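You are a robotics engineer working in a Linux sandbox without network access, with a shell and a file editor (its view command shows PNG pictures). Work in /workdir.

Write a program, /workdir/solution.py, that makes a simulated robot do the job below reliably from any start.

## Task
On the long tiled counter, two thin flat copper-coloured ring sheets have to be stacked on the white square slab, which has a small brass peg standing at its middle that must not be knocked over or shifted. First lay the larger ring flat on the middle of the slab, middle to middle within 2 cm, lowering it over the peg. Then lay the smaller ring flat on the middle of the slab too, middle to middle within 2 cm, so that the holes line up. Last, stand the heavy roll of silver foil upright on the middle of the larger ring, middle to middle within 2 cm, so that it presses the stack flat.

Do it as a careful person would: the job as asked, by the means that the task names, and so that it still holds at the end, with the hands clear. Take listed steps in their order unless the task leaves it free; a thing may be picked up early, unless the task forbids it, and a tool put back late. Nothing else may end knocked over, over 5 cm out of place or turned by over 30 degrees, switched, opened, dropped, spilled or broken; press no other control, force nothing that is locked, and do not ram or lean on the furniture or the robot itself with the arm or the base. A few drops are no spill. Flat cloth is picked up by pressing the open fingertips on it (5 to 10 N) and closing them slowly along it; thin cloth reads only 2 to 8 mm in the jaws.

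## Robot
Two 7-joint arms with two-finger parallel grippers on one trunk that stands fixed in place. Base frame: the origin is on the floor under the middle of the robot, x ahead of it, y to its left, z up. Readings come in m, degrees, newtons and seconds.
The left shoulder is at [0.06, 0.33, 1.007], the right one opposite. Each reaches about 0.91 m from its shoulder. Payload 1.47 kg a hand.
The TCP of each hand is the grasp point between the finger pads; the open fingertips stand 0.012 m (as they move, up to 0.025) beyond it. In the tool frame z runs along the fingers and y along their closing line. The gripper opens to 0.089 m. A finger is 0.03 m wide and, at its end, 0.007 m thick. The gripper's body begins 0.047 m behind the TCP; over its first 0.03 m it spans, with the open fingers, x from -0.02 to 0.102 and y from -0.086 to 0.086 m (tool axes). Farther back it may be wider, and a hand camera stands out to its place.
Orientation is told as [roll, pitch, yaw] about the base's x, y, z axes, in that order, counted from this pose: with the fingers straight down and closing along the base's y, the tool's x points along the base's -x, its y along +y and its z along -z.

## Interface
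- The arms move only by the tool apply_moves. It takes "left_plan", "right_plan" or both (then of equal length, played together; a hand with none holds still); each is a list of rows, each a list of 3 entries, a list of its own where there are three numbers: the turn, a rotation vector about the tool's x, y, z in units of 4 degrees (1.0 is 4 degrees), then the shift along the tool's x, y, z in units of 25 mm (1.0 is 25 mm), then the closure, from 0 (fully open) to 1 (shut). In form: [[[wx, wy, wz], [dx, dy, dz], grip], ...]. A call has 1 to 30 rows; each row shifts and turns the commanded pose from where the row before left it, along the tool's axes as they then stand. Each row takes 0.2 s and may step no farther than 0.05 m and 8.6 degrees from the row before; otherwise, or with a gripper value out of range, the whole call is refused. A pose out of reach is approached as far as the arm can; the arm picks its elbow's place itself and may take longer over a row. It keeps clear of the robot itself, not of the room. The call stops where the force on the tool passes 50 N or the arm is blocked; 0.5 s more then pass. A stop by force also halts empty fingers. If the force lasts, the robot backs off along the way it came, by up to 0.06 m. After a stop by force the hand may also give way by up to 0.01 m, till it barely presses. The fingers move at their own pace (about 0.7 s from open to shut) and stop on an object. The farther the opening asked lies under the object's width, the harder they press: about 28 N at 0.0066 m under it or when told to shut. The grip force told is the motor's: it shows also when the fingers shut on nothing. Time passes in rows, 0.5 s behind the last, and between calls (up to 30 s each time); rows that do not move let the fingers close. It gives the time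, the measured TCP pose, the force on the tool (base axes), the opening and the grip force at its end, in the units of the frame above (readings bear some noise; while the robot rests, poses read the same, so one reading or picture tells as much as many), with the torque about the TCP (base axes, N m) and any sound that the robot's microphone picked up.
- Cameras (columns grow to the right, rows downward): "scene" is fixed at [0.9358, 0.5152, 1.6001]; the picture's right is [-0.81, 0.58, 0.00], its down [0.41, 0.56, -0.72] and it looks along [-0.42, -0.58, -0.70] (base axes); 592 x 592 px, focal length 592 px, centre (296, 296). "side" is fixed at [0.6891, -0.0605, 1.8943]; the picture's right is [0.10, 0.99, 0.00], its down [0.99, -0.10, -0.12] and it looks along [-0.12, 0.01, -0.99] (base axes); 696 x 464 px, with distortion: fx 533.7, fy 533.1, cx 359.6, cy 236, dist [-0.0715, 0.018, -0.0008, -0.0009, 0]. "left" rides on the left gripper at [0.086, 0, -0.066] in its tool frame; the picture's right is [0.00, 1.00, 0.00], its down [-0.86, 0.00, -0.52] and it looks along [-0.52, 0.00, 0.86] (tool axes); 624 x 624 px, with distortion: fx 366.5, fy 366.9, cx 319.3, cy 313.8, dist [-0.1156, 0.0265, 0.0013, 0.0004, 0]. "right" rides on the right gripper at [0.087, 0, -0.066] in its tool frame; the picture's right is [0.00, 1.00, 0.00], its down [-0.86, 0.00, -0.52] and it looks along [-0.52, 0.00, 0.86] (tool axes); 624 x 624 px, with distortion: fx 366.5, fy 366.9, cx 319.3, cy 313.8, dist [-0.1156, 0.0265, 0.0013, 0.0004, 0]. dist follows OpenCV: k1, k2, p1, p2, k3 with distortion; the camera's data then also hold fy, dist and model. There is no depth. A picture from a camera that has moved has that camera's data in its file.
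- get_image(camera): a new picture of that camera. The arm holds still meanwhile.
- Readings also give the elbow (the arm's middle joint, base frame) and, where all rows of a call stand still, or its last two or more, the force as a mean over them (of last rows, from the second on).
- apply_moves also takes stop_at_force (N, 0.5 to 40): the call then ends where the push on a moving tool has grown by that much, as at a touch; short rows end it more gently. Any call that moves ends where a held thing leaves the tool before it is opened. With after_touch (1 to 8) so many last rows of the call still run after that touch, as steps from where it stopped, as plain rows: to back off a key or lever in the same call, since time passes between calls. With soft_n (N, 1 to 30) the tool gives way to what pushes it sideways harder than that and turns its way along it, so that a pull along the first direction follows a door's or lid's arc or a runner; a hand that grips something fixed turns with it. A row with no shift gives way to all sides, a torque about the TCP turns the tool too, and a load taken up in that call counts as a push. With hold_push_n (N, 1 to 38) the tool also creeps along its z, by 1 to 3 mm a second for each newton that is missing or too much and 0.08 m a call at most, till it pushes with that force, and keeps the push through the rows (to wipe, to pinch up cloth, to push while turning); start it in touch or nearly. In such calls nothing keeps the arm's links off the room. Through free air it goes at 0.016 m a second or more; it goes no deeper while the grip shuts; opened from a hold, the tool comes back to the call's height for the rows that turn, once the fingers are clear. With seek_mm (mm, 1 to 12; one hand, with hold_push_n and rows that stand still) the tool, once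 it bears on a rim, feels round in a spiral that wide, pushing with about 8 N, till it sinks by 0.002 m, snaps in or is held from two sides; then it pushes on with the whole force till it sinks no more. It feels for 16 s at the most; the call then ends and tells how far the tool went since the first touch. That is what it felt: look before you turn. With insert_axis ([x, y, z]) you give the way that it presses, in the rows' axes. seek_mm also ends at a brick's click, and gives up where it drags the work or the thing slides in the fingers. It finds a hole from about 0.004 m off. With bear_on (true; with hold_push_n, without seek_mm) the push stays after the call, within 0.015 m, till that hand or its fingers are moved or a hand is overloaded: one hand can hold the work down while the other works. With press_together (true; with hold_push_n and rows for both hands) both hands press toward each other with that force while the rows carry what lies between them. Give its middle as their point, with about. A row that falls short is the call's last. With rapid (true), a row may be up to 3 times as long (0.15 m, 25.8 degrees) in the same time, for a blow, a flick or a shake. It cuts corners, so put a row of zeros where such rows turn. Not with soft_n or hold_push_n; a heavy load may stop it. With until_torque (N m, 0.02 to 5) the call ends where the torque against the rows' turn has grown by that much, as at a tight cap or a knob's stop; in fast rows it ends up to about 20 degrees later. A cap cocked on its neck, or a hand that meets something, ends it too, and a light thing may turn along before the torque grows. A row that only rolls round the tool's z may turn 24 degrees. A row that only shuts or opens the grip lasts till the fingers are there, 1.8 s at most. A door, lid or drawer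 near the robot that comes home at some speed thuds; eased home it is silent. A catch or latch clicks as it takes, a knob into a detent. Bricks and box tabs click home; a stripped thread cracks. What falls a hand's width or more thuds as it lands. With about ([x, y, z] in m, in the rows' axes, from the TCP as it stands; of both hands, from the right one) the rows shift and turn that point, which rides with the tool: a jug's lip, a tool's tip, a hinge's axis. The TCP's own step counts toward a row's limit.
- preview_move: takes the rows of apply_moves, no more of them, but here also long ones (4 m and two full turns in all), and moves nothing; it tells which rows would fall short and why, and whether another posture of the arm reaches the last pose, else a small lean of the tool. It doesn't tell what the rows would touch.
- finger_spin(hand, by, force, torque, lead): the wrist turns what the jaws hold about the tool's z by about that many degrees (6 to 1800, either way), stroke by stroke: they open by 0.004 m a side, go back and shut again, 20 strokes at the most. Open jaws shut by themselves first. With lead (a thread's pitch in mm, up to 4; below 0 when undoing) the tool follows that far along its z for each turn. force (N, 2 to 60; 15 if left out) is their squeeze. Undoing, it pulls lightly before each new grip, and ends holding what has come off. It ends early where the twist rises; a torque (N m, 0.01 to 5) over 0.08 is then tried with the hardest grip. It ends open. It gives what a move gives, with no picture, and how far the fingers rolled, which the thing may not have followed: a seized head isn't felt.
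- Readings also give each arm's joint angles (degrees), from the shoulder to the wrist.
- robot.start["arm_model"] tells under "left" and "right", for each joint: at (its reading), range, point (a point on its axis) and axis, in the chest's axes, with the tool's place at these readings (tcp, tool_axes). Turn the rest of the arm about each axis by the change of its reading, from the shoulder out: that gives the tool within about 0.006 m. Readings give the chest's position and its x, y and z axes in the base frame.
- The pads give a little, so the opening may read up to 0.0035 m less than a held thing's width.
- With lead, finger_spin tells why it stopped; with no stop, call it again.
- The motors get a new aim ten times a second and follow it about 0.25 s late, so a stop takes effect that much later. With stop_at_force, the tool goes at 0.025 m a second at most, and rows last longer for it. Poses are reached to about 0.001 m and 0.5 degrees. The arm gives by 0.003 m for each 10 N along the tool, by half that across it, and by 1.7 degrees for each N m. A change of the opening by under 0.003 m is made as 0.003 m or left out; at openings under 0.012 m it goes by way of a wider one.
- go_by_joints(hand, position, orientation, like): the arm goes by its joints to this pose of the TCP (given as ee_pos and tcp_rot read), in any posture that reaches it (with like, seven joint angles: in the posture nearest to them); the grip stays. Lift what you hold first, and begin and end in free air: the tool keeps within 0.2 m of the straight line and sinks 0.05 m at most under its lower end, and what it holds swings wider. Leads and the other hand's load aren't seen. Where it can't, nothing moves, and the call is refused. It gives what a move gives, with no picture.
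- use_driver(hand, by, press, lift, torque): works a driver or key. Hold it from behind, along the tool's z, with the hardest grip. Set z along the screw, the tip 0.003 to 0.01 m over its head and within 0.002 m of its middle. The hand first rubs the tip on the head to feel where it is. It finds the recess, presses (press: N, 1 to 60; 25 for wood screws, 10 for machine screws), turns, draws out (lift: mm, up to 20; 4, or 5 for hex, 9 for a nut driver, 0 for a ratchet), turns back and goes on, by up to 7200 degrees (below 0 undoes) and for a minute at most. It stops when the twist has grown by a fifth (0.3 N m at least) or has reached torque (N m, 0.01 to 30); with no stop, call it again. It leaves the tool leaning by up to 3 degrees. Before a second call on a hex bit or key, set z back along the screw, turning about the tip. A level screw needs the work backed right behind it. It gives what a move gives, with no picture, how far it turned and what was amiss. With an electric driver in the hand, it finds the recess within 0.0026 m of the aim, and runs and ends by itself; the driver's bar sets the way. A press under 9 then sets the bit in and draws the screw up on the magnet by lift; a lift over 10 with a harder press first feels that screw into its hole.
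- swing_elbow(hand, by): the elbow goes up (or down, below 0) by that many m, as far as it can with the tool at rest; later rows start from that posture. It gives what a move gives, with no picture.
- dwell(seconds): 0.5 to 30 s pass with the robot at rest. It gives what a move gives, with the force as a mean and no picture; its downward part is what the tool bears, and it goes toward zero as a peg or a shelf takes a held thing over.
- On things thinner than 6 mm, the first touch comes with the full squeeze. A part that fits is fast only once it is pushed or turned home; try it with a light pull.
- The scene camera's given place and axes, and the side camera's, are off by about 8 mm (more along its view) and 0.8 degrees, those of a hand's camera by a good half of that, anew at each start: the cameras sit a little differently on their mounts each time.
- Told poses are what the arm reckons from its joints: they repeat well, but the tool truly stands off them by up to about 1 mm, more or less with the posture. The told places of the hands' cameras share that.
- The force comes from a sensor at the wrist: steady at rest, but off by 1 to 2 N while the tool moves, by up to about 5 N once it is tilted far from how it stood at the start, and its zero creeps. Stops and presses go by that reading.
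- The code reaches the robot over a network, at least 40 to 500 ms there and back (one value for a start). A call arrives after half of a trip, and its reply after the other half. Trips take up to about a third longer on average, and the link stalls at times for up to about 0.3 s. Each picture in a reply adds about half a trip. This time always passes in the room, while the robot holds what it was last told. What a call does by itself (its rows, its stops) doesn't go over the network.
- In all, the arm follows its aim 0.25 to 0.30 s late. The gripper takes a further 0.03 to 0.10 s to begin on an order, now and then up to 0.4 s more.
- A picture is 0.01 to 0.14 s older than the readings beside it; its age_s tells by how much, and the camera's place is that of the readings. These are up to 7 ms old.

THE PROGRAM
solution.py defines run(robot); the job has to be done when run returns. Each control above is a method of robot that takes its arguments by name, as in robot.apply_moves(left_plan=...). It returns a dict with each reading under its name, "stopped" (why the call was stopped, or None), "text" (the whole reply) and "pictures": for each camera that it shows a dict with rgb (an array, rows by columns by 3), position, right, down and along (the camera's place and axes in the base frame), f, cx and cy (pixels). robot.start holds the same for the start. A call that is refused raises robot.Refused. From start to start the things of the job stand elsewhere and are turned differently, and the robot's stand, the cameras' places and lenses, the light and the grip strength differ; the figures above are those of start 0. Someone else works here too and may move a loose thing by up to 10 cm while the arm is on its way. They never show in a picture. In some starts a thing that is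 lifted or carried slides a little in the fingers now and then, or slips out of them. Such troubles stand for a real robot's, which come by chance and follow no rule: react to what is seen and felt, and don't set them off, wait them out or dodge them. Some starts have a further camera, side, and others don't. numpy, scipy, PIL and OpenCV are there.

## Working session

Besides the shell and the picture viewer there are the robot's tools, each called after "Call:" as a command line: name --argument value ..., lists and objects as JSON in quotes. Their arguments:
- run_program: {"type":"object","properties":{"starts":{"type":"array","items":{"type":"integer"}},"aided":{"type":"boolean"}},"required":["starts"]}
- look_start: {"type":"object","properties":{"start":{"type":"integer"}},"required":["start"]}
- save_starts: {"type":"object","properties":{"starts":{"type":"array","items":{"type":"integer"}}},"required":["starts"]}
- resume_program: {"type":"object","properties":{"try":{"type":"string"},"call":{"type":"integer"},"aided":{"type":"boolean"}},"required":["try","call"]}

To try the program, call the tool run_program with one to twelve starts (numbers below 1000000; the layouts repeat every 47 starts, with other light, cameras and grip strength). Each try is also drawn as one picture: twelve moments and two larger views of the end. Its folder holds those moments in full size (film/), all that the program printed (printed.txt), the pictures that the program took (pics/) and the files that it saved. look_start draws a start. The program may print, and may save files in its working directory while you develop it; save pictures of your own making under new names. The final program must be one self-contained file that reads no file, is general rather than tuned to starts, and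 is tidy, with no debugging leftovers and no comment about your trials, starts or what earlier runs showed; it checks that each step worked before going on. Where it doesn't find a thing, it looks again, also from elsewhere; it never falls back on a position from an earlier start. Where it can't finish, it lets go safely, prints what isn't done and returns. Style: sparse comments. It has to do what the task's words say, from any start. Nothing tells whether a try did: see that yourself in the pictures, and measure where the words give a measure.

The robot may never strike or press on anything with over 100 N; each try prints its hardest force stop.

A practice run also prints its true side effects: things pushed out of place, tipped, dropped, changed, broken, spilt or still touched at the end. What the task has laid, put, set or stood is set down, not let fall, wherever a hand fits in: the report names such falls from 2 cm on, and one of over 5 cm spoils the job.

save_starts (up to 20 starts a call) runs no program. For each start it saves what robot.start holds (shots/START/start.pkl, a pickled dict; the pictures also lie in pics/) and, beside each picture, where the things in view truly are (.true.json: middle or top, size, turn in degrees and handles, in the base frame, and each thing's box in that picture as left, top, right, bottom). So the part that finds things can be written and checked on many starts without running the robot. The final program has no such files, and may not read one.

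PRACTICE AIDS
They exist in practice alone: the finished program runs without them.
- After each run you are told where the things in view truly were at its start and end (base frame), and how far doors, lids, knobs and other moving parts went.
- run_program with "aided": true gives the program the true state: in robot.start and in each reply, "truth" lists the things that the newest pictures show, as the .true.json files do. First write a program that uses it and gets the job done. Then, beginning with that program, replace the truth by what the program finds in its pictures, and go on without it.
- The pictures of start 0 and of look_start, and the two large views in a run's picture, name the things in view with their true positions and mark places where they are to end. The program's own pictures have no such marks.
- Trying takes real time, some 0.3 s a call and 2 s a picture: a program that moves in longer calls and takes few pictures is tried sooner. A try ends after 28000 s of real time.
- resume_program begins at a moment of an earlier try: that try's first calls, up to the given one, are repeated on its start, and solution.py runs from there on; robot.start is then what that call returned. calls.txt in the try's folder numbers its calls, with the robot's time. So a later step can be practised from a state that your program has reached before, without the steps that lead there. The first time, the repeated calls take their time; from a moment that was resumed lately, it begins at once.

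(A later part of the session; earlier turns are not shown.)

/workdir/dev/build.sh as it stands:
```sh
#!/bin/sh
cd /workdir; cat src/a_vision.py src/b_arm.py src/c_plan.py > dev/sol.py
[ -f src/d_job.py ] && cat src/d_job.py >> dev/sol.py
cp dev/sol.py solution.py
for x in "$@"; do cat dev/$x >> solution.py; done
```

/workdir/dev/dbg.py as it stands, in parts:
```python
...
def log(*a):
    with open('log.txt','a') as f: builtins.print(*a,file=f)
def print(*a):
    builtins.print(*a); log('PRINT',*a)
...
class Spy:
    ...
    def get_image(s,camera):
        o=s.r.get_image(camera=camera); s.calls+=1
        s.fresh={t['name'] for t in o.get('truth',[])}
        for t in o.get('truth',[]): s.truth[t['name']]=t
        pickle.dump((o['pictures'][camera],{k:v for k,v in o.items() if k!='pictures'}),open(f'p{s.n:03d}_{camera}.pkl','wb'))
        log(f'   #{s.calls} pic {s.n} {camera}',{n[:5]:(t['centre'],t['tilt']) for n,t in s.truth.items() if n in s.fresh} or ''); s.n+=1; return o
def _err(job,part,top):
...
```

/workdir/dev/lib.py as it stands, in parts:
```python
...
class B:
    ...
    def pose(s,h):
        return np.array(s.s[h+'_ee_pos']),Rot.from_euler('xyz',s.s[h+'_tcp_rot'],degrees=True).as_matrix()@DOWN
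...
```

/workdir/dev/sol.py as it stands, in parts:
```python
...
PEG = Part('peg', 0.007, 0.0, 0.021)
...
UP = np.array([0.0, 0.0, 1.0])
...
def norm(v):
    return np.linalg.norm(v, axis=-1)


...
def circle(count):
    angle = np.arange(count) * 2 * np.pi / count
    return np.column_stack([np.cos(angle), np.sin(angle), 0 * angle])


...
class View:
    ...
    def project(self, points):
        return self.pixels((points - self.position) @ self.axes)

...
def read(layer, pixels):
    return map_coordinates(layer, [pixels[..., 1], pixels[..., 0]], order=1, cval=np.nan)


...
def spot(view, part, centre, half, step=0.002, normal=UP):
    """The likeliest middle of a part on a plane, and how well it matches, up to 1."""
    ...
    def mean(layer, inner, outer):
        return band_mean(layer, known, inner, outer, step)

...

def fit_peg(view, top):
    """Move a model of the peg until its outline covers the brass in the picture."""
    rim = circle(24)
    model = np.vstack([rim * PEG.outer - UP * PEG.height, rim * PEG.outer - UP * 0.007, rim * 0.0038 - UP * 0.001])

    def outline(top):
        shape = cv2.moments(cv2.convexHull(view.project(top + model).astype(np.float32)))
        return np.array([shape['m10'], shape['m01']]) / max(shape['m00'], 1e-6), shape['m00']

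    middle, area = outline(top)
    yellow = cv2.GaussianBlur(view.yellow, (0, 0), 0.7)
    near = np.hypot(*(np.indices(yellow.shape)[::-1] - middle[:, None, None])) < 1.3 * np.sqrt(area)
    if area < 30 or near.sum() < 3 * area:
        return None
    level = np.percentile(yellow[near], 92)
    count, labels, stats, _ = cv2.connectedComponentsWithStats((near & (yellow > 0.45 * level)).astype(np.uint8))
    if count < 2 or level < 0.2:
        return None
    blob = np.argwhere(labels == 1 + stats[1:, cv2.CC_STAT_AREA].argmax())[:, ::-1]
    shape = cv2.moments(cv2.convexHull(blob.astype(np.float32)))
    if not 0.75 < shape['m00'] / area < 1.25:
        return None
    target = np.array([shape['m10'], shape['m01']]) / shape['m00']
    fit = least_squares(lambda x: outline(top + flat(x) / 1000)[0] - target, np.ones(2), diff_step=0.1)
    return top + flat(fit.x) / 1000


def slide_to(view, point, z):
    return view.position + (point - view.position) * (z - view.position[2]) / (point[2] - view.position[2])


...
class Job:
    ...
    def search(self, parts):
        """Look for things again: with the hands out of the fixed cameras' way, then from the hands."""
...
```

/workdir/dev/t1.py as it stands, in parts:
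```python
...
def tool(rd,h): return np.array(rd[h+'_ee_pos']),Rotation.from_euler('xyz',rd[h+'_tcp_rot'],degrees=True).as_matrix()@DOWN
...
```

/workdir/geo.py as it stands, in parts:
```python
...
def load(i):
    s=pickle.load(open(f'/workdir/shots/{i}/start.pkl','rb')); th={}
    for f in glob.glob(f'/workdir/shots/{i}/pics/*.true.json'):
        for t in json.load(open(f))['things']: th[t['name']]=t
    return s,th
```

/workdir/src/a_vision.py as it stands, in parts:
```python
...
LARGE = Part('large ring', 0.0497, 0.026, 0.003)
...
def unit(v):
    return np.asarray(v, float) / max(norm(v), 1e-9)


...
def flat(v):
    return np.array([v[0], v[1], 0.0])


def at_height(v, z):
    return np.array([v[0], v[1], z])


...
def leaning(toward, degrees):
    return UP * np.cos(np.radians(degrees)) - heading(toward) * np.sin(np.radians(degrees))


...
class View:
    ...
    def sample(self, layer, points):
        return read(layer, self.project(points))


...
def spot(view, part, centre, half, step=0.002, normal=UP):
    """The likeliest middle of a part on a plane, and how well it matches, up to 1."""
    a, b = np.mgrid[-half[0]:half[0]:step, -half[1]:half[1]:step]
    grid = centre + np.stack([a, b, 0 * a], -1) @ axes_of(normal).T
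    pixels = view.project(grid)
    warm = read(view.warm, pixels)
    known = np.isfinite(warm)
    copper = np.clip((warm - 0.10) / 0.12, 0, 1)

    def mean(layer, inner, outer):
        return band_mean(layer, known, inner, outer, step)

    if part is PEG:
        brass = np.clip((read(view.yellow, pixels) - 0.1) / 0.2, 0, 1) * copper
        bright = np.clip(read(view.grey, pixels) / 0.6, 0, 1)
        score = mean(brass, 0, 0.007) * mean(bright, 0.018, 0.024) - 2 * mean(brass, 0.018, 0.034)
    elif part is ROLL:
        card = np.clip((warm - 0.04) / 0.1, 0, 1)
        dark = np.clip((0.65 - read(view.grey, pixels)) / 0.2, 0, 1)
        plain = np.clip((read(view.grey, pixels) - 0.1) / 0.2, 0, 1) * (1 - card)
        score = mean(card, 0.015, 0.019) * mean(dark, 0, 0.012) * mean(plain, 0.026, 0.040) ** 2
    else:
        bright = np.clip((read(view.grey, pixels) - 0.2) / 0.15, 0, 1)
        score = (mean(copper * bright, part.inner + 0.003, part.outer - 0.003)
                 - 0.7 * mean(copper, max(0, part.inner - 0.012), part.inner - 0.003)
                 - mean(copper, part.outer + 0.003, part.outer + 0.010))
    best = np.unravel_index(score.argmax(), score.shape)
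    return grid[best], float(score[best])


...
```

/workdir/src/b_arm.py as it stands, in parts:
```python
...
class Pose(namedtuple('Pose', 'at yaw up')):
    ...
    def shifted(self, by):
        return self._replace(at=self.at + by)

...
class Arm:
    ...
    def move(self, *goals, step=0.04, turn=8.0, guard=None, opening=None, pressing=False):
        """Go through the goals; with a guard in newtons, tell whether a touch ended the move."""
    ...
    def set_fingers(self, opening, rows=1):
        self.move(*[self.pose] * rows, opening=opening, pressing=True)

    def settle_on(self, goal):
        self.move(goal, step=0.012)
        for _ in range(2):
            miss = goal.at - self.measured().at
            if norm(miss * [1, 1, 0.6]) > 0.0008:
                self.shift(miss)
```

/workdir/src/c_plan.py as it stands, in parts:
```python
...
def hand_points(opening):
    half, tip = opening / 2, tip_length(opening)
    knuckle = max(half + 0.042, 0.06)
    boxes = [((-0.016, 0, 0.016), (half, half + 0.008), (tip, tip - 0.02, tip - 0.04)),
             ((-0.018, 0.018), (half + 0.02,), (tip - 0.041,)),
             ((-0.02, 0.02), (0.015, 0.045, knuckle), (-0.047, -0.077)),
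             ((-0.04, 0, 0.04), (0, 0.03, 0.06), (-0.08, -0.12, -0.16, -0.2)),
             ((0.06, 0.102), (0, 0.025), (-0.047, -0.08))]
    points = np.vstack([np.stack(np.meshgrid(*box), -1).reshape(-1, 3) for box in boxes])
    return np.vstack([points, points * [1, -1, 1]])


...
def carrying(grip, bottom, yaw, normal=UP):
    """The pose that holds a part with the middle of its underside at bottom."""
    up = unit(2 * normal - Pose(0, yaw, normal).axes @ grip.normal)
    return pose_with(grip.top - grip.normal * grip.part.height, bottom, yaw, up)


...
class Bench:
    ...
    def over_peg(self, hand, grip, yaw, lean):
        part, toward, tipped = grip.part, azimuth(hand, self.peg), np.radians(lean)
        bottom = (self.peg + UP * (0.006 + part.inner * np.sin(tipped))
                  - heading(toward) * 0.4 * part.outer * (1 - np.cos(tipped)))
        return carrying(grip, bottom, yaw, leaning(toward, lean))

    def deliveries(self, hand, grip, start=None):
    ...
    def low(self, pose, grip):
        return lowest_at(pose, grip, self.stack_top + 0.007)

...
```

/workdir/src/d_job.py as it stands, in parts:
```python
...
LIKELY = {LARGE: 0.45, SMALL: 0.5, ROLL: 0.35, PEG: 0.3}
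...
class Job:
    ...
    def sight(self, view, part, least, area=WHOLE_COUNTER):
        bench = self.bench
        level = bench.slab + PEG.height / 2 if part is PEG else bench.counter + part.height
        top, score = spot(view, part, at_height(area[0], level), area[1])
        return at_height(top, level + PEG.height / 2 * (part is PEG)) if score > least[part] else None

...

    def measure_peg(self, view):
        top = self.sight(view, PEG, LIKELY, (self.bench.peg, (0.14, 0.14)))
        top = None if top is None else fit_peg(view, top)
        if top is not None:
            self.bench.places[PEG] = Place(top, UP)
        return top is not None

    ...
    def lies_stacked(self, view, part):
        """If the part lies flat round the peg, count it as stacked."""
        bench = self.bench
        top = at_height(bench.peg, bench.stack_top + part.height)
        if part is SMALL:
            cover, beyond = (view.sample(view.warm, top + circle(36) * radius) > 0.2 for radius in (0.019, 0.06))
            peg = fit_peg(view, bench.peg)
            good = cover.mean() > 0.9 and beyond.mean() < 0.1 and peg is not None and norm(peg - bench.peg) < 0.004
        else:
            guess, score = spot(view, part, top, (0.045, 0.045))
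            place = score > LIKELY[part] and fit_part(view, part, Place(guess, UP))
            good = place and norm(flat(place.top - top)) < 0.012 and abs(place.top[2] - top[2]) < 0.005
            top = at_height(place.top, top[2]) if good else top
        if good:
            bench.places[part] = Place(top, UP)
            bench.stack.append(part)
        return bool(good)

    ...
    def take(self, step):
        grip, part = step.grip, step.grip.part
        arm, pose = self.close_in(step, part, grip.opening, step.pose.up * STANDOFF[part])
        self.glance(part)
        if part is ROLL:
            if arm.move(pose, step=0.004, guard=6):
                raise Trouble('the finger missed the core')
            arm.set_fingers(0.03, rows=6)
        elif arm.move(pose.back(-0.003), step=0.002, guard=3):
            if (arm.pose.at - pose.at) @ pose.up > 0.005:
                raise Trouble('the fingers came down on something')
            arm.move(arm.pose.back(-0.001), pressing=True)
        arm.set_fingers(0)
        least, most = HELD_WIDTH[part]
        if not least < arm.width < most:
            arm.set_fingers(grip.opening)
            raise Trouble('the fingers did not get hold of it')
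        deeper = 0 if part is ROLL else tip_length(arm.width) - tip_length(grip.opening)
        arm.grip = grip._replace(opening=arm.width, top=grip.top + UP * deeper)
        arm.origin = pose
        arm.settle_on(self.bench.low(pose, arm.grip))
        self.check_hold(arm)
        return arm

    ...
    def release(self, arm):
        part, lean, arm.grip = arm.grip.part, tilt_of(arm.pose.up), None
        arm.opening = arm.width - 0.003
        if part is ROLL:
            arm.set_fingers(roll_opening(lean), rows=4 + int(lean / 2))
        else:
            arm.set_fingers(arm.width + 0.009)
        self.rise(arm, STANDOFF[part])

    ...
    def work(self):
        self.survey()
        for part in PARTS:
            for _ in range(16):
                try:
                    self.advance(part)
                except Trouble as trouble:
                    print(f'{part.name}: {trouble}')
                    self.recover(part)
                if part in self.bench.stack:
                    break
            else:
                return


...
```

View /tmp/m.png

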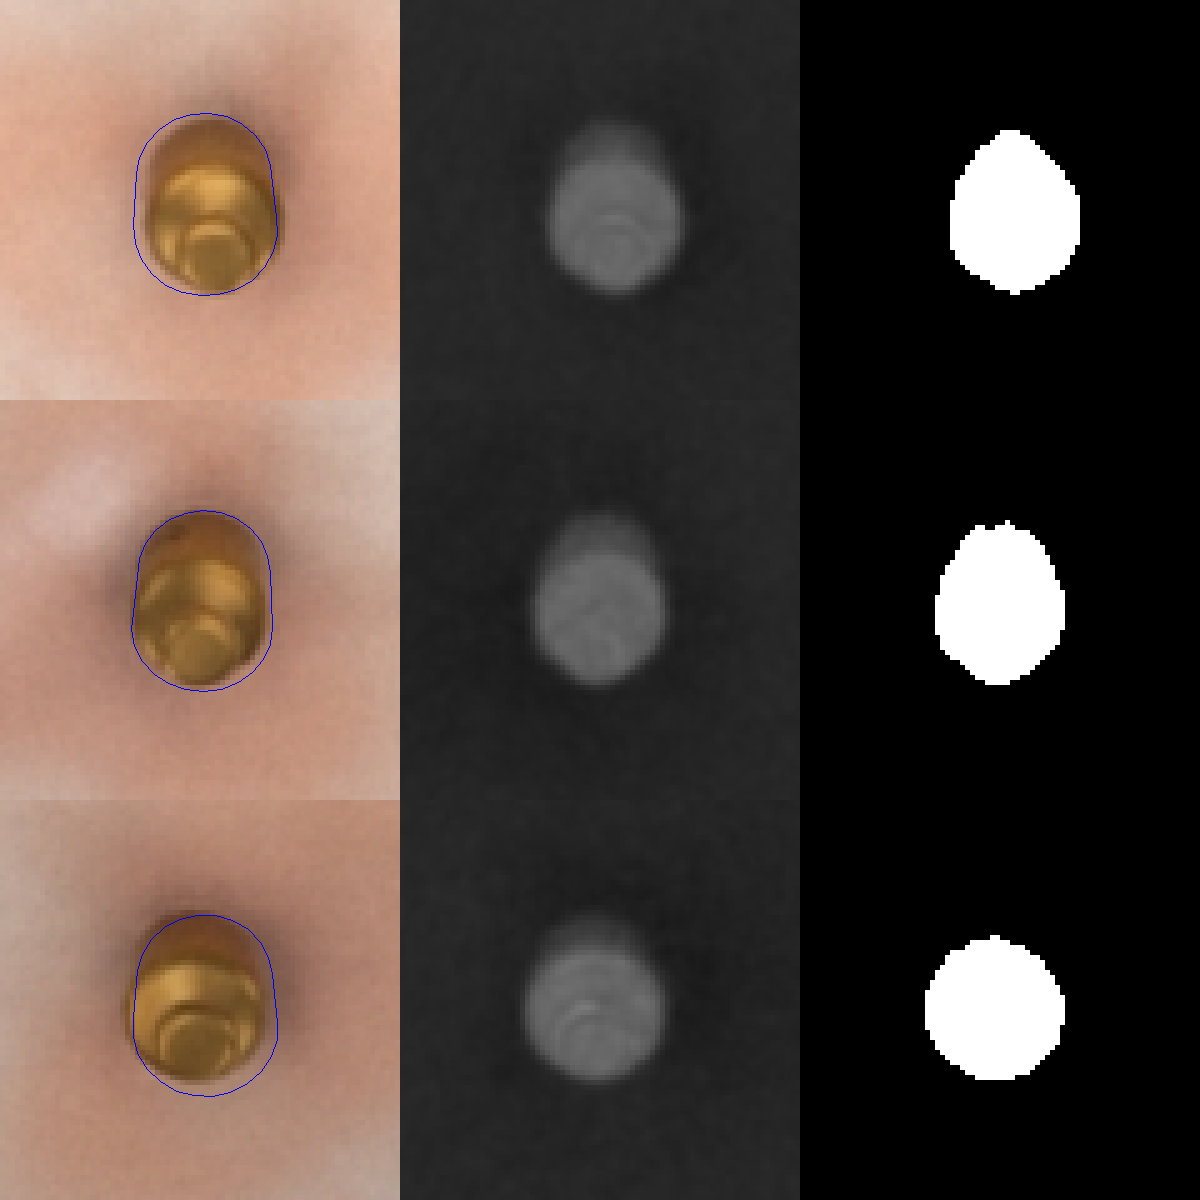

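```bash
cd /workdir && cat dev/t2.py | head -80; cat geo.py | head -40; ls runs; ls runs/*/*.pkl | wc -l
```

```text
from t1 import *
import multiprocessing as mp
cv2.setNumThreads(1)
def one(st):
    s,th=load(st); out=[]; views={}
    for c,p in s['pictures'].items():
        if c in('left','right'):
            m=mount(s,c)
            if m is None: out.append(f'NOMOUNT {st} {c}'); views[c]=View(p); continue
            views[c]=hview(p,s,c,m)
        else: views[c]=View(p)
    rec=[]
    t=time.time()
    for c,v in views.items():
        for part in NM:
            tr=at_height(th[NM[part]]['centre'],ZT[part]-(0.01 if part is PEG else 0))
            q,sc=spot(v,part,np.array([0.7,0,tr[2]]),(0.4,0.8),0.0025)
            uv=v.project(tr); inview=(uv>5).all() and uv[0]<v.grey.shape[1]-5 and uv[1]<v.grey.shape[0]-5
            z=None
            if part in(LARGE,SMALL) and sc>0.6:
                f=fit_part(v,part,Place(q,UP),3); z=None if f is None else f.top[2]-0.893
            rec.append((st,c,part.name,sc,norm(q-tr),inview,z))
    t=time.time()-t
    tr=at_height(th['brass weight']['centre'],0.902)
    return out,rec,slab_turn([views['scene']],tr+[0.005,-0.004,0]),slab_turn([v for c,v in views.items() if c!='side'],tr),t
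if __name__=='__main__':
    R=mp.Pool(2).map(one,range(47))
    for o in R:
        for l in o[0]: print(l)
    print([o[2:4] for o in R],R[0][4])
    rec=[r for o in R for r in o[1]]
    for n in [p.name for p in NM]:
        for c in('scene','side','left','right'):
            rr=[r for r in rec if r[1]==c and r[2]==n]
            good=sorted(round(r[3],2) for r in rr if r[4]<0.04); bad=sorted(((round(r[3],2),r[0]) for r in rr if r[4]>=0.04),reverse=True)
            z=[r[6] for r in rr if r[6] is not None]
            print(n,c,'good',len(good),good[:5],'bad',bad[:4],'maxerr',round(max([r[4] for r in rr if r[4]<0.04 and r[3]>0.4] or [0]),3),'z',len(z),np.round([np.mean(z),np.std(z)],3) if z else '')
import numpy as np,cv2,pickle,json,glob
def project(p,P):
    P=np.asarray(P,float); d=P-p['position']
    z=d@p['along']; x=(d@p['right'])/z; y=(d@p['down'])/z
    if 'dist' in p:
        k1,k2,p1,p2,k3=p['dist']; r=x*x+y*y; g=1+k1*r+k2*r*r+k3*r**3
        x,y=x*g+2*p1*x*y+p2*(r+2*x*x),y*g+p1*(r+2*y*y)+2*p2*x*y
    return np.stack([p['cx']+p['f']*x,p['cy']+p.get('fy',p['f'])*y],-1)
def ortho(p,c,z,half,res):
    n=int(2*half/res); g=(np.arange(n)-n/2)*res
    X,Y=np.meshgrid(c[0]-g,c[1]-g,indexing='ij')
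    uv=project(p,np.stack([X,Y,np.full_like(X,z)],-1)).astype(np.float32)
    return cv2.remap(p['rgb'],uv[...,0],uv[...,1],cv2.INTER_CUBIC)
def load(i):
    s=pickle.load(open(f'/workdir/shots/{i}/start.pkl','rb')); th={}
    for f in glob.glob(f'/workdir/shots/{i}/pics/*.true.json'):
        for t in json.load(open(f))['things']: th[t['name']]=t
    return s,th
004_start9
005_start9
006_start9
007_start9
008_start9
009_start25
010_start24
011_start10
011_start27
011_start31
011_start8
012_start10
012_start27
013_start22
013_start31
013_start4
014_start22
015_start22
376
```

```bash
cd /workdir && python3 - <<'E'
p='src/a_vision.py'; s=open(p).read()
old=s[s.index("def fit_peg(view, top):"):s.index("def slide_to(")]
new='''def fit_peg(view, top):
    """Slide a model of the peg until its outline lies on the edge of the brass."""
    rim = circle(48)
    model = np.vstack([rim * 0.0068 - UP * PEG.height, rim * 0.0068 - UP * 0.008, rim * 0.0036 - UP * 0.001])
    pixels = view.project(top + model)
    hull = cv2.convexHull(pixels.astype(np.float32), returnPoints=False)[:, 0]
    if pixels.min() < 0 or len(hull) < 8:
        return None
    hull = np.r_[hull, hull[0]]
    length = np.r_[0, np.cumsum(norm(np.diff(pixels[hull], axis=0)))]
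    outline = np.column_stack([np.interp(np.arange(48) * length[-1] / 48, length, axis) for axis in model[hull].T])
    pixels = view.project(top + outline)
    across = (np.roll(pixels, -1, axis=0) - np.roll(pixels, 1, axis=0))[:, ::-1] * [1, -1]
    across *= np.sign(((pixels - pixels.mean(axis=0)) * across).sum()) / norm(across)[:, None]
    brass = cv2.GaussianBlur(view.yellow + 0.3 * view.warm, (0, 0), 0.6)
    millimetre = 0.001 * view.focal[0] / norm(top - view.position)

    def contrast(shifts):
        pixels = view.project(top + outline + shifts[:, None])
        reach = max(1.2, 0.7 * millimetre) * across
        return np.nan_to_num(read(brass, pixels - reach) - read(brass, pixels + reach))

    best = np.zeros(3)
    for step in (0.0006, 0.0001):
        shifts = best + np.moveaxis(np.mgrid[-9:10, -9:10, 0:1], 0, -1).reshape(-1, 3) * step
        best = shifts[contrast(shifts).mean(axis=1).argmax()]
    return top + best if (contrast(best[None]) > 0.07).mean() > 0.6 else None


'''
s=s.replace(old,new); open(p,'w').write(s)
E
sh dev/build.sh dbg.py
cat > dev/t8.py <<'E'
import sys,pickle,glob; sys.path.insert(0,'dev'); sys.path.insert(0,'.')
from sol import *
import geo,re
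out=[]
pats=sys.argv[1:] or ['runs/*/*.pkl']
for f in sorted(x for p in pats for x in glob.glob(p)):
    d=pickle.load(open(f,'rb'))
    pic=d[0] if isinstance(d,tuple) else d
    if not isinstance(pic,dict) or 'rgb' not in pic or pic['rgb'].shape[:2]!=(624,624): continue
    st=int(re.search(r'start(\d+)',f).group(1))%47
    th=geo.load(st)[1]; tr=np.array(th['brass weight']['centre']); tr[2]=0.923
    v=View(pic); uv=v.project(tr)
    if uv.min()<30 or uv.max()>590 or norm(tr-v.position)>0.33: continue
    top,score=spot(v,PEG,tr-UP*0.0105,(0.05,0.05)); top=top+UP*0.0105
    r=fit_peg(v,top) if score>0.3 else None
    q=tr if r is None else r
    rim = circle(48)
    model = np.vstack([rim * 0.0068 - UP * PEG.height, rim * 0.0068 - UP * 0.008, rim * 0.0036 - UP * 0.001])
    hull=cv2.convexHull(v.project(q + model).astype(np.float32))
    c=np.clip(hull.mean(axis=0)[0].astype(int),32,590)
    sl=np.s_[c[1]-32:c[1]+32,c[0]-32:c[0]+32]
    a=cv2.resize(np.asarray(pic['rgb'])[sl][...,::-1].copy(),None,fx=3,fy=3,interpolation=cv2.INTER_CUBIC)
    if r is not None: cv2.polylines(a,[((hull-(c-32)+.5)*3).astype(int)],True,(255,0,0))
    cv2.putText(a,f'{f[5:8]}/{f.split("/")[-1][:8]} {score:.2f}',(2,12),0,0.4,(0,0,255) if r is None else (0,90,0))
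    out.append(a)
print(len(out))
out=out[:130]
while len(out)%10: out.append(out[0]*0)
cv2.imwrite('/tmp/m.png',np.vstack([np.hstack(out[i:i+10]) for i in range(0,len(out),10)]))
E
python3 dev/t8.py
```

```text
23
```

View /tmp/m.png

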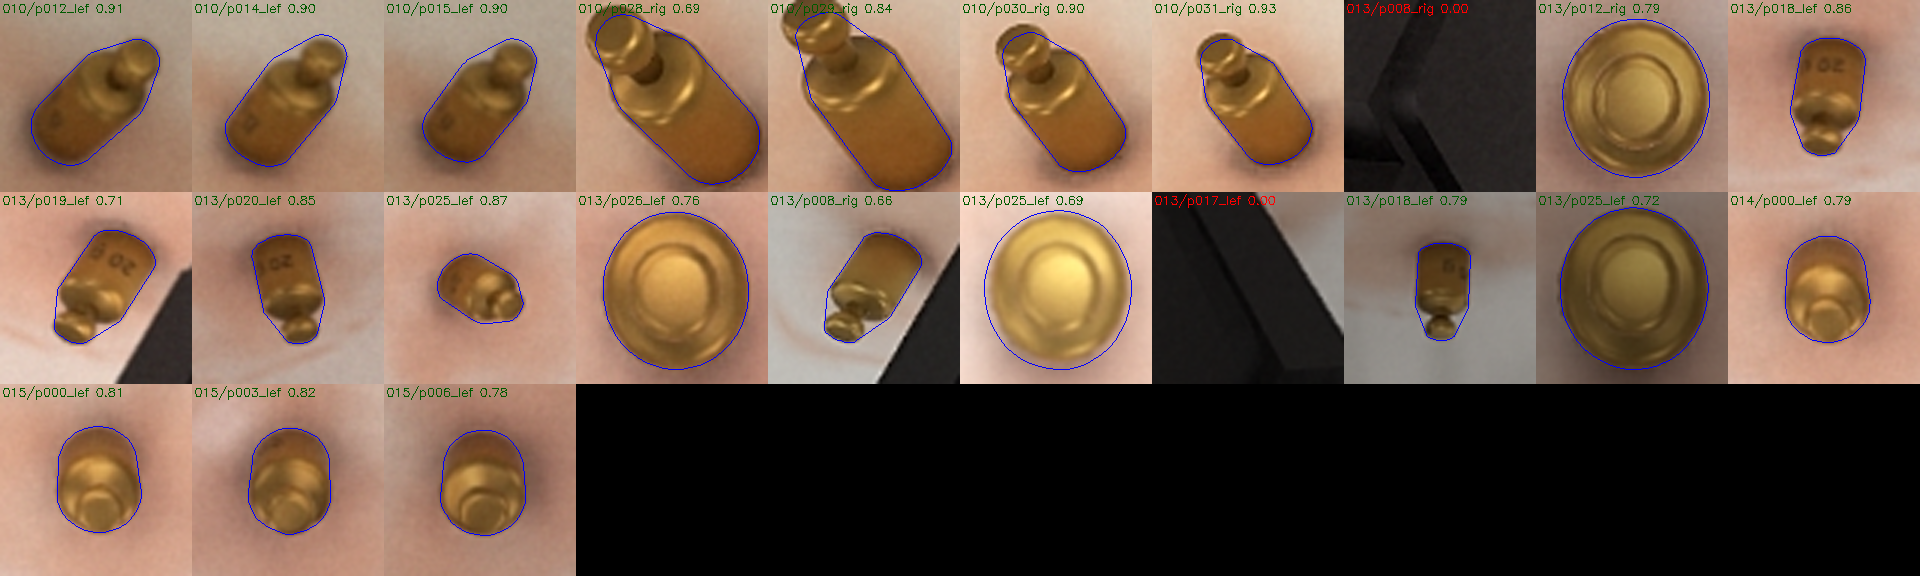

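Call:
run_program --starts '[22]' --aided true

```text
start 22: the program ran to its end; ended at 574 s after 269 calls; force stops 0; side effects: none; picture: runs/016_start22/film.png
truly, at the start (base frame, m): large bath ring middle [0.681, 0.227, 0.891], turned -74.0 degrees; ointment slab middle [0.62, 0.05, 0.896], turned -90.0 degrees; small bath ring middle [0.467, -0.129, 0.891], turned -107.0 degrees; foil roll middle [0.506, -0.281, 0.922], turned -165.0 degrees; brass weight middle [0.62, 0.05, 0.912], turned 180.0 degrees
truly, at the end (base frame, m): large bath ring middle [0.62, 0.05, 0.903], turned -90.0 degrees; ointment slab middle [0.62, 0.05, 0.896], turned -90.0 degrees; small bath ring middle [0.621, 0.052, 0.906], turned -113.0 degrees; foil roll middle [0.506, -0.281, 0.922], turned -165.0 degrees; brass weight middle [0.623, 0.051, 0.912], turned -178.0 degrees
small ring: it slipped out of the fingers
small ring: cannot find the small ring
small ring: cannot find the small ring
small ring: cannot find the small ring
small ring: cannot find the small ring
small ring: cannot find the small ring
small ring: cannot find the small ring
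small ring: cannot find the small ring
small ring: cannot find the small ring
small ring: cannot find the small ring
small ring: cannot find the small ring
small ring: cannot find the small ring
small ring: cannot find the small ring
small ring: cannot find the small ring
small ring: cannot find the small ring
small ring: cannot find the small ring
Not stacked: small ring, foil roll
```

```bash
cd /workdir && python3 - <<'E'
p='dev/dbg.py'; s=open(p).read()
s=s.replace("""        log(f'   #{s.calls} pic {s.n} {camera}',{n[:5]:(t['centre'],t['tilt']) for n,t in s.truth.items() if n in s.fresh} or ''); s.n+=1; return o""",
"""        now={n[:5]:(t['centre'],t['tilt']) for n,t in s.truth.items()}
        log(f'   #{s.calls} pic {s.n} {camera}',{n:v for n,v in now.items() if s.last.get(n)!=v} or ''); s.last=now; s.n+=1; return o""").replace("s.n=0;","s.n=0; s.last={};")
open(p,'w').write(s)
E
head -95 runs/016_start22/log.txt | sed "s/'ointm[^)]*), //; s/'foil [^)]*), //; s/, 'woode[^)]*)//" | cut -c1-210
```

```text
   #1 t5.8 r n12 g p[359.4, -496.0, 1169.4] r[-0.1, -0.1, -89.0] F[0.3, 0.6, -0.1] T[-0.12, 0.06, 0.02] w0.0888 0.1 
   #2 t10.9 l n20 g p[606.3, 63.3, 1012.2] r[0.0, 0.0, 154.1] F[0.3, 0.0, 0.4] T[0.0, 0.04, -0.01] w0.0888 0.0 
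   #3 pic 0 left {'large': ([0.681, 0.227, 0.891], 0), 'small': ([0.467, -0.129, 0.891], 0), 'brass': ([0.62, 0.05, 0.912], 0)}
peg True [618.2, 50.5, 920.5] err [-1.8, 0.5, -2.0]
survey 0.887540955845076 0 {'large ring': ([684.0, 232.0, 890.5], 'err [3.0, 5.0, -2.0]'), 'small ring': ([470.0, -126.0, 890.5], 'err [3.0, 3.0, -2.0]'), 'peg': ([618.2, 50.5, 920.5], 'err [-1.8, 0.5, -2.0]')}
STEP large ring ('Grasp', 'left', [648.4, 237.6, 911.2], -279, 0, '') 0.2s
   #4 t14.8 l n10 g p[687.4, 251.9, 1012.9] r[-0.2, 0.2, 80.8] F[-0.1, -0.4, -0.5] T[0.05, 0.0, 0.0] w0.0888 0.2 
   #5 pic 1 left {'large': ([0.681, 0.227, 0.891], 0), 'small': ([0.467, -0.129, 0.891], 0), 'brass': ([0.62, 0.05, 0.912], 0)}
measure large ring ([680.8, 227.1, 892.9], np.float64(0.0), 'err [-0.2, 0.1, 0.4]')
STEP large ring ('Grasp', 'left', [645.2, 233.0, 913.6], -279, 0, '') 0.2s
   #6 t17.2 l n1 g p[683.7, 247.3, 1015.3] r[-0.2, 0.1, 80.6] F[0.0, -0.1, -0.3] T[0.01, 0.0, -0.02] w0.0416 0.0 
   #7 t22.2 l n20 g8 p[645.2, 233.2, 927.6] r[-0.2, 0.1, 80.6] F[0.0, -0.4, 0.5] T[0.07, 0.0, -0.02] w0.0416 0.1 
   #8 pic 2 left {'large': ([0.681, 0.227, 0.891], 0), 'small': ([0.467, -0.129, 0.891], 0), 'brass': ([0.62, 0.05, 0.912], 0)}
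measure large ring None
measure large ring ([681.3, 227.3, 892.5], np.float64(0.0), 'err [0.3, 0.3, -0.0]')
   #9 t23.9 l n1 g p[645.3, 233.6, 927.2] r[-0.2, 0.1, 80.6] F[0.1, -0.1, 0.0] T[0.01, 0.0, -0.01] w0.0416 0.0 
   #10 t26.8 l n9 g3 p[645.7, 233.5, 913.8] r[-0.1, 0.0, 80.6] F[-0.1, 0.1, 0.2] T[0.0, 0.06, 0.01] w0.0416 0.4 stopped in row 9 (left hand): the force on the tool changed 
   #11 t27.9 l n1 g p[645.8, 233.4, 913.8] r[-0.2, 0.0, 80.6] F[0.1, 0.0, 1.8] T[0.01, 0.08, 0.01] w0.0416 0.2 
   #12 t29.2 l n1 g p[645.7, 233.5, 914.7] r[-0.1, 0.0, 80.7] F[0.7, 0.2, 3.3] T[-0.04, 0.05, 0.03] w0.0255 20.2 
   #13 t30.6 l n2 g p[645.1, 232.6, 932.7] r[0.1, 0.0, 80.6] F[0.3, -0.6, -1.2] T[0.09, 0.07, -0.01] w0.0255 21.1 
   #14 t31.8 l n1 g p[646.3, 234.2, 934.8] r[0.1, 0.1, 80.7] F[0.1, 0.1, -1.0] T[0.0, 0.05, -0.01] w0.0255 20.9 
   #15 t32.9 l n1 g p[645.5, 232.5, 934.3] r[0.1, 0.0, 80.6] F[0.0, 0.1, -1.0] T[-0.02, 0.03, -0.01] w0.0255 20.6 
   #16 t35.6 l n8 g p[617.8, 129.9, 953.8] r[0.1, 0.0, 63.4] F[-0.1, -0.1, -1.1] T[0.03, 0.01, -0.01] w0.0255 21.1 
   #17 pic 3 left {'large': ([0.649, 0.115, 0.93], 0), 'small': ([0.467, -0.129, 0.891], 0), 'brass': ([0.62, 0.05, 0.912], 0)}
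held [-1.3, -34.7, 22.7] [-0. -0. -1.] err [0.4, 0.5, -0.4]
peg True [620.4, 49.7, 922.9] err [0.4, -0.3, 0.4]
   #18 t37.3 l n1 g p[620.8, 128.2, 954.5] r[0.1, 0.0, 63.4] F[0.3, 0.2, -1.2] T[-0.03, 0.08, -0.01] w0.0255 20.9 
   #19 t39.5 l n6 g p[589.0, 64.3, 954.9] r[0.1, -0.1, 63.4] F[0.1, -0.2, -0.8] T[0.04, 0.04, -0.01] w0.0255 20.7 
   #20 t43.7 l n20 g3 p[589.1, 64.4, 926.7] r[0.0, -0.1, 63.4] F[0.5, -0.1, 0.2] T[-0.07, -0.01, 0.01] w0.0255 20.8 stopped in row 17 (left hand): the force on the tool changed
lower True -0.9 lean 0
   #21 t45.0 l n1 g p[589.1, 64.4, 926.7] r[0.0, -0.1, 63.4] F[0.1, 0.0, 0.1] T[0.0, 0.02, 0.0] w0.0347 0.2 
   #22 t46.5 l n3 g p[589.3, 64.6, 941.0] r[-0.1, 0.0, 63.4] F[0.2, -0.3, 0.0] T[0.04, 0.04, -0.01] w0.0347 0.1 
   #23 t48.2 l n4 g p[588.9, 65.0, 1014.6] r[0.0, 0.0, 63.4] F[0.3, -0.2, -0.4] T[0.02, 0.06, -0.01] w0.0347 0.0 
   #24 t49.5 l n2 g p[629.0, 68.3, 1014.7] r[0.0, 0.0, 63.4] F[-0.3, -0.1, 0.0] T[0.01, -0.04, -0.01] w0.0888 0.1 
   #25 pic 4 left {'large': ([0.62, 0.05, 0.903], 0), 'small': ([0.467, -0.129, 0.891], 0), 'brass': ([0.624, 0.048, 0.912], 0)}
STACKED large ring [-0.1, 0.4, -18.0]
STEP small ring ('Grasp', 'right', [470.0, -126.0, 905.7], -139, 0, '') 0.1s
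   #26 t54.7 l n14 g p[361.5, 493.9, 1170.9] r[0.0, 0.0, 88.5] F[0.2, -0.2, 0.0] T[0.02, 0.04, 0.0] w0.0888 0.1 
   #27 t57.6 r n10 g p[454.6, -139.2, 1012.5] r[0.2, -0.2, -138.6] F[-0.2, -0.1, 0.1] T[-0.01, -0.04, -0.01] w0.0888 0.1 
   #28 pic 5 right {'large': ([0.62, 0.05, 0.903], 0), 'small': ([0.467, -0.129, 0.891], 0), 'brass': ([0.624, 0.048, 0.912], 0)}
measure small ring ([465.6, -130.4, 893.1], np.float64(0.0), 'err [-1.4, -1.4, 0.6]')
STEP small ring ('Grasp', 'right', [465.6, -130.4, 905.8], -139, 0, '') 0.1s
   #29 t59.5 r n1 g p[450.1, -144.3, 1015.2] r[0.2, -0.2, -138.5] F[-0.1, 0.3, 0.3] T[-0.05, 0.0, 0.01] w0.0789 0.1 
   #30 t64.4 r n20 g8 p[465.6, -131.8, 919.4] r[0.2, -0.3, -138.5] F[-0.1, 0.4, 0.2] T[-0.07, -0.03, 0.0] w0.0789 0.0 
   #31 pic 6 right {'large': ([0.62, 0.05, 0.903], 0), 'small': ([0.467, -0.129, 0.891], 0), 'brass': ([0.624, 0.048, 0.912], 0)}
measure small ring ([465.4, -130.6, 892.7], np.float64(0.0), 'err [-1.6, -1.6, 0.2]')
   #32 t66.1 r n1 g p[465.5, -130.7, 919.7] r[0.2, -0.2, -138.5] F[-0.1, 0.5, -0.1] T[-0.07, -0.01, 0.0] w0.0789 0.1 
   #33 pic 7 scene {'large': ([0.62, 0.05, 0.903], 0), 'small': ([0.467, -0.129, 0.891], 0), 'brass': ([0.624, 0.048, 0.912], 0)}
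   #34 t69.6 r n9 g3 p[465.2, -130.8, 905.7] r[0.1, -0.2, -138.5] F[-0.4, 0.0, 0.8] T[-0.02, -0.03, 0.01] w0.0791 0.5 stopped in row 9 (right hand): the force on the tool changed
   #35 t70.7 r n1 g p[465.4, -130.8, 905.6] r[0.1, -0.1, -138.5] F[0.0, 0.0, 2.1] T[0.02, 0.02, 0.02] w0.0791 0.5 
   #36 t72.5 r n1 g p[465.9, -130.3, 908.3] r[0.0, 0.1, -138.8] F[-0.3, 1.0, 7.8] T[-0.09, 0.09, -0.04] w0.0699 20.8 
   #37 t74.1 r n3 g p[465.4, -130.7, 930.4] r[0.0, -0.1, -138.8] F[-0.1, 0.1, -0.3] T[-0.02, -0.02, 0.0] w0.0699 20.7 
   #38 t77.4 r n11 g p[582.7, 5.9, 947.6] r[0.2, -0.2, -131.1] F[-0.2, 0.1, -0.3] T[-0.02, -0.03, 0.0] w0.0699 21.1 
   #39 pic 8 right {'large': ([0.62, 0.05, 0.903], 0), 'small': ([0.583, 0.007, 0.93], 0), 'brass': ([0.624, 0.048, 0.912], 0)}
held [0.1, -0.7, 16.0] [-0.  0. -1.] err [-0.7, -0.7, 0.1]
peg True [622.9, 46.5, 923.1] err [-1.1, -1.5, 0.6]
   #40 t79.2 r n1 g p[585.4, 2.1, 947.6] r[0.1, -0.3, -131.1] F[-0.3, 0.3, -0.7] T[-0.04, -0.04, 0.0] w0.0699 20.2 
   #41 t81.6 r n5 g p[623.3, 46.2, 946.8] r[0.1, -0.4, -131.1] F[-0.1, 0.2, 0.1] T[-0.03, -0.01, 0.01] w0.0 15.3 stopped in row 5 (right hand): the held thing left the tool;
PRINT small ring: it slipped out of the fingers
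   #42 t83.2 r n3 g p[623.1, 45.7, 960.4] r[0.1, -0.4, -131.1] F[-0.4, 0.1, 0.3] T[-0.02, -0.06, 0.0] w0.0 15.6 
   #43 t84.7 r n3 g p[618.0, 43.0, 1012.8] r[0.7, 2.5, -131.1] F[0.0, 0.0, -0.3] T[-0.01, 0.0, 0.01] w0.0 15.5 
STEP small ring None 0.1s
   #44 t88.9 r n16 g p[361.3, -494.1, 1174.1] r[0.2, -0.2, -131.0] F[-0.2, 0.5, -0.1] T[-0.08, -0.02, 0.0] w0.0888 0.1 
   #45 t92.6 l n14 g p[603.7, 54.4, 1015.9] r[-0.1, -0.2, 153.2] F[0.1, 0.1, 0.4] T[-0.04, 0.02, 0.0] w0.0888 0.1 
   #46 pic 9 left {'large': ([0.62, 0.05, 0.903], 0), 'small': ([0.621, 0.052, 0.906], 0), 'brass': ([0.623, 0.051, 0.912], 0)}
measure small ring None
   #47 t96.9 l n14 g p[362.2, 496.7, 1169.9] r[0.1, 0.1, 152.9] F[0.2, 0.1, -0.2] T[-0.01, 0.04, 0.0] w0.0888 0.0 
   #48 pic 10 scene {'large': ([0.62, 0.05, 0.903], 0), 'small': ([0.621, 0.052, 0.906], 0), 'brass': ([0.623, 0.051, 0.912], 0)}
   #49 pic 11 side {'large': ([0.62, 0.05, 0.903], 0), 'small': ([0.621, 0.052, 0.906], 0), 'brass': ([0.623, 0.051, 0.912], 0)}
   #50 t101.9 l n10 g p[559.4, 449.7, 1200.7] r[0.0, 35.1, -166.8] F[0.2, 0.7, -0.8] T[-0.07, -0.03, -0.06] w0.0888 0.0 
   #51 pic 12 left {'large': ([0.62, 0.05, 0.903], 0), 'small': ([0.621, 0.052, 0.906], 0), 'brass': ([0.623, 0.051, 0.912], 0)}
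   #52 t105.3 l n9 g p[557.0, 99.2, 1200.3] r[0.0, 35.1, 155.1] F[0.2, 0.2, -0.7] T[-0.06, -0.04, -0.02] w0.0888 0.1 
   #53 pic 13 left {'large': ([0.62, 0.05, 0.903], 0), 'small': ([0.621, 0.052, 0.906], 0), 'brass': ([0.623, 0.051, 0.912], 0)}
   #54 t109.2 l n12 g p[362.5, 496.6, 1169.5] r[0.0, 0.0, 154.8] F[0.5, -0.1, -0.3] T[0.02, 0.08, 0.0] w0.0888 0.1 
   #55 t112.6 r n12 g p[560.4, -99.7, 1197.8] r[0.2, 34.4, -155.3] F[-0.1, 0.7, 0.6] T[-0.11, 0.02, -0.06] w0.0888 0.2 
   #56 pic 14 right {'large': ([0.62, 0.05, 0.903], 0), 'small': ([0.621, 0.052, 0.906], 0), 'brass': ([0.623, 0.051, 0.912], 0)}
   #57 t116.0 r n9 g p[560.2, -450.2, 1202.2] r[0.0, 34.8, 166.6] F[-0.1, 0.5, 0.3] T[-0.03, 0.0, -0.05] w0.0888 0.0 
   #58 pic 15 right {'large': ([0.62, 0.05, 0.903], 0), 'small': ([0.621, 0.052, 0.906], 0), 'brass': ([0.623, 0.051, 0.912], 0)}
PRINT small ring: cannot find the small ring
STEP small ring None 0.1s
   #59 t119.4 r n6 g p[359.3, -495.5, 1170.7] r[0.4, 0.0, 166.6] F[-0.5, -0.1, 0.5] T[0.02, -0.07, 0.0] w0.0888 0.0 
   #60 t123.3 l n14 g p[602.6, 53.3, 1015.4] r[0.0, 0.0, 152.9] F[0.5, 0.3, 0.4] T[-0.06, 0.06, 0.0] w0.0888 0.1 
   #61 pic 16 left {'large': ([0.62, 0.05, 0.903], 0), 'small': ([0.621, 0.052, 0.906], 0), 'brass': ([0.623, 0.051, 0.912], 0)}
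measure small ring None
   #62 t128.4 l n14 g p[364.0, 496.8, 1169.6] r[0.1, 0.0, 152.9] F[0.0, 0.0, 0.1] T[-0.01, 0.02, -0.01] w0.0888 0.2 
   #63 pic 17 scene {'large': ([0.62, 0.05, 0.903], 0), 'small': ([0.621, 0.052, 0.906], 0), 'brass': ([0.623, 0.051, 0.912], 0)}
   #64 pic 18 side {'large': ([0.62, 0.05, 0.903], 0), 'small': ([0.621, 0.052, 0.906], 0), 'brass': ([0.623, 0.051, 0.912], 0)}
   #65 t132.6 l n10 g p[559.4, 448.0, 1200.5] r[0.0, 34.8, -166.9] F[0.8, 1.0, -0.8] T[-0.11, 0.05, -0.09] w0.0888 0.1 
   #66 pic 19 left {'large': ([0.62, 0.05, 0.903], 0), 'small': ([0.621, 0.052, 0.906], 0), 'brass': ([0.623, 0.051, 0.912], 0)}
   #67 t136.1 l n9 g p[557.2, 100.2, 1198.9] r[0.1, 34.9, 154.9] F[0.1, 0.3, -1.0] T[-0.07, -0.06, -0.03] w0.0888 0.0 
   #68 pic 20 left {'large': ([0.62, 0.05, 0.903], 0), 'small': ([0.621, 0.052, 0.906], 0), 'brass': ([0.623, 0.051, 0.912], 0)}
   #69 t140.0 l n12 g p[362.3, 496.6, 1170.7] r[-0.1, 0.2, 154.7] F[0.0, 0.1, 0.0] T[0.0, 0.02, 0.0] w0.0888 0.1 
   #70 t144.2 r n12 g p[560.2, -100.2, 1197.5] r[0.3, 34.4, -155.1] F[-0.3, 0.7, 0.2] T[-0.08, -0.02, -0.06] w0.0888 0.1 
   #71 pic 21 right {'large': ([0.62, 0.05, 0.903], 0), 'small': ([0.621, 0.052, 0.906], 0), 'brass': ([0.623, 0.051, 0.912], 0)}
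   #72 t147.7 r n9 g p[559.9, -451.4, 1202.1] r[0.5, 34.9, 166.9] F[-0.2, 0.4, -0.1] T[-0.04, -0.04, -0.03] w0.0888 0.1 
```

```bash
cd /workdir && python3 - <<'E'
import re
def sub(p,a,b):
    s=open(p).read(); assert a in s,(p,a); open(p,'w').write(s.replace(a,b))
sub('src/a_vision.py',"    a, b = np.mgrid[-half[0]:half[0]:step, -half[1]:half[1]:step]\n",
"    wide = np.add(half, part.outer + 0.03)\n    a, b = np.mgrid[-wide[0]:wide[0]:step, -wide[1]:wide[1]:step]\n")
sub('src/a_vision.py',"    best = np.unravel_index(score.argmax(), score.shape)\n",
"    score[(abs(a) > half[0]) | (abs(b) > half[1])] = -1\n    best = np.unravel_index(score.argmax(), score.shape)\n")
sub('src/c_plan.py',"""    boxes = [((-0.016, 0, 0.016), (half, half + 0.008), (tip, tip - 0.02, tip - 0.04)),
             ((-0.018, 0.018), (half + 0.02,), (tip - 0.041,)),
""","""    boxes = [((-0.016, 0, 0.016), (half, half + 0.007 + 0.36 * up), (tip - up,)) for up in (0, 0.02, 0.04)] + [
""")
sub('src/c_plan.py',"""        return carrying(grip, bottom, yaw, leaning(toward, lean))
""","""        pose = carrying(grip, bottom, yaw, leaning(toward, lean))
        room_for_finger = 0.008 * unit(flat(pose.at - bottom)) * (part is LARGE)
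        return pose.shifted(room_for_finger)
""")
sub('src/d_job.py',"arm.set_fingers(arm.width + 0.009)","arm.set_fingers(arm.width + 0.006)")
sub('src/d_job.py',"        arm.settle_on(self.bench.low(pose, arm.grip))\n","        arm.move(self.bench.low(pose, arm.grip), step=0.012)\n")
sub('src/d_job.py',"""            cover, beyond = (view.sample(view.warm, top + circle(36) * radius) > 0.2 for radius in (0.019, 0.06))
            peg = fit_peg(view, bench.peg)
            good = cover.mean() > 0.9 and beyond.mean() < 0.1 and peg is not None and norm(peg - bench.peg) < 0.004
""","""            good = self.measure_peg(view, 0.02)
            top = at_height(bench.peg, top[2])
            cover, beyond = (view.sample(view.warm, top + circle(36) * radius) > 0.25 for radius in (0.016, 0.064))
            good = good and cover.mean() > 0.9 and beyond.mean() < 0.1
""")
sub('src/d_job.py',"""    def measure_peg(self, view):
        top = self.sight(view, PEG, LIKELY, (self.bench.peg, (0.14, 0.14)))""","""    def measure_peg(self, view, half=0.14):
        top = self.sight(view, PEG, LIKELY, (self.bench.peg, (half, half)))""")
sub('src/d_job.py',"norm(flat(place.top - top)) < 0.012","norm(flat(place.top - top)) < 0.015")
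sub('src/d_job.py',"for _ in range(16):","for _ in range(8):")
E
sh dev/build.sh dbg.py; python3 dev/p1.py 0 | tail -8; cat > dev/lg.sh <<'E'
#!/bin/sh
# short log
for d in "$@"; do echo "=== $d"; sed -E "s/np.float64//g; s/ T\[[^]]*\]//; s/stopped in row/STOP/; s/\((left|right) hand\): the force on the tool.*//" runs/$d/log.txt | cut -c1-230; done
E
```

```text
Traceback (most recent call last):
  File "/workdir/dev/p1.py", line 37, in <module>
    for l in mp.Pool(2).imap(one,[(st,k) for k in seeds for st in range(47)]): print(l,flush=True)
                                                  ^^^^^
TypeError: 'int' object is not iterable
```

Call:
run_program --starts '[22,9,4,1]' --aided true

```text
start 22: the program ran to its end; ended at 155 s after 76 calls; force stops 0; side effects: none; picture: runs/017_start22/film.png
truly, at the start (base frame, m): large bath ring middle [0.681, 0.227, 0.891], turned -74.0 degrees; ointment slab middle [0.62, 0.05, 0.896], turned -90.0 degrees; small bath ring middle [0.467, -0.129, 0.891], turned -107.0 degrees; foil roll middle [0.506, -0.281, 0.922], turned -165.0 degrees; brass weight middle [0.62, 0.05, 0.912], turned 180.0 degrees
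truly, at the end (base frame, m): large bath ring middle [0.613, 0.053, 0.903], turned -90.0 degrees; ointment slab middle [0.62, 0.05, 0.896], turned -90.0 degrees; small bath ring middle [0.62, 0.05, 0.906], turned -110.0 degrees; foil roll middle [0.62, 0.046, 0.94], turned -168.0 degrees; brass weight middle [0.62, 0.05, 0.912], turned 180.0 degrees
small ring: it has been moved
Both rings and the roll are stacked over the peg.

start 9: the program ran to its end; ended at 131 s after 81 calls; force stops 0; side effects: none; picture: runs/017_start9/film.png
truly, at the start (base frame, m): large bath ring middle [0.555, 0.401, 0.891], turned 135.0 degrees; ointment slab middle [0.68, 0.202, 0.896], turned -90.0 degrees; small bath ring middle [0.699, 0.006, 0.891], turned 26.0 degrees; foil roll middle [0.488, -0.006, 0.922], turned -136.0 degrees; brass weight middle [0.68, 0.202, 0.912], turned 180.0 degrees
truly, at the end (base frame, m): large bath ring middle [0.672, 0.201, 0.903], turned 133.0 degrees; ointment slab middle [0.68, 0.202, 0.896], turned -90.0 degrees; small bath ring middle [0.679, 0.201, 0.906], turned 119.0 degrees; foil roll middle [0.681, 0.198, 0.94], turned -126.0 degrees; brass weight middle [0.68, 0.202, 0.912], turned 180.0 degrees
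Both rings and the roll are stacked over the peg.

start 4: the program ran to its end; ended at 67 s after 41 calls; force stops 0; side effects: none; picture: runs/017_start4/film.png
truly, at the start (base frame, m): large bath ring middle [0.584, 0.33, 0.891], turned 57.0 degrees; ointment slab middle [0.73, 0.126, 0.896], turned -90.0 degrees; small bath ring middle [0.542, -0.101, 0.891], turned 77.0 degrees; foil roll middle [0.597, -0.238, 0.922], turned 155.0 degrees; brass weight middle [0.73, 0.126, 0.912], turned 180.0 degrees
truly, at the end (base frame, m): large bath ring middle [0.723, 0.126, 0.903], turned 54.0 degrees; ointment slab middle [0.73, 0.126, 0.896], turned -90.0 degrees; small bath ring middle [0.542, -0.101, 0.891], turned 77.0 degrees; foil roll middle [0.597, -0.238, 0.922], turned 155.0 degrees; brass weight middle [0.73, 0.126, 0.912], turned 180.0 degrees
small ring: no hand can get at it
small ring: no hand can get at it
small ring: no hand can get at it
small ring: no hand can get at it
small ring: no hand can get at it
small ring: no hand can get at it
small ring: no hand can get at it
small ring: no hand can get at it
Not stacked: small ring, foil roll

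start 1: the program ran to its end; ended at 153 s after 82 calls; force stops 0; side effects: none; picture: runs/017_start1/film.png
truly, at the start (base frame, m): large bath ring middle [0.603, 0.183, 0.891], turned -42.0 degrees; ointment slab middle [0.68, -0.091, 0.896], turned -90.0 degrees; small bath ring middle [0.766, -0.289, 0.891], turned 11.0 degrees; foil roll middle [0.52, -0.315, 0.922], turned 119.0 degrees; brass weight middle [0.68, -0.091, 0.912], turned 180.0 degrees
truly, at the end (base frame, m): large bath ring middle [0.672, -0.089, 0.903], turned -50.0 degrees; ointment slab middle [0.68, -0.091, 0.896], turned -90.0 degrees; small bath ring middle [0.679, -0.092, 0.906], turned 104.0 degrees; foil roll middle [0.681, -0.092, 0.94], turned 108.0 degrees; brass weight middle [0.68, -0.091, 0.912], turned 180.0 degrees
Both rings and the roll are stacked over the peg.
```

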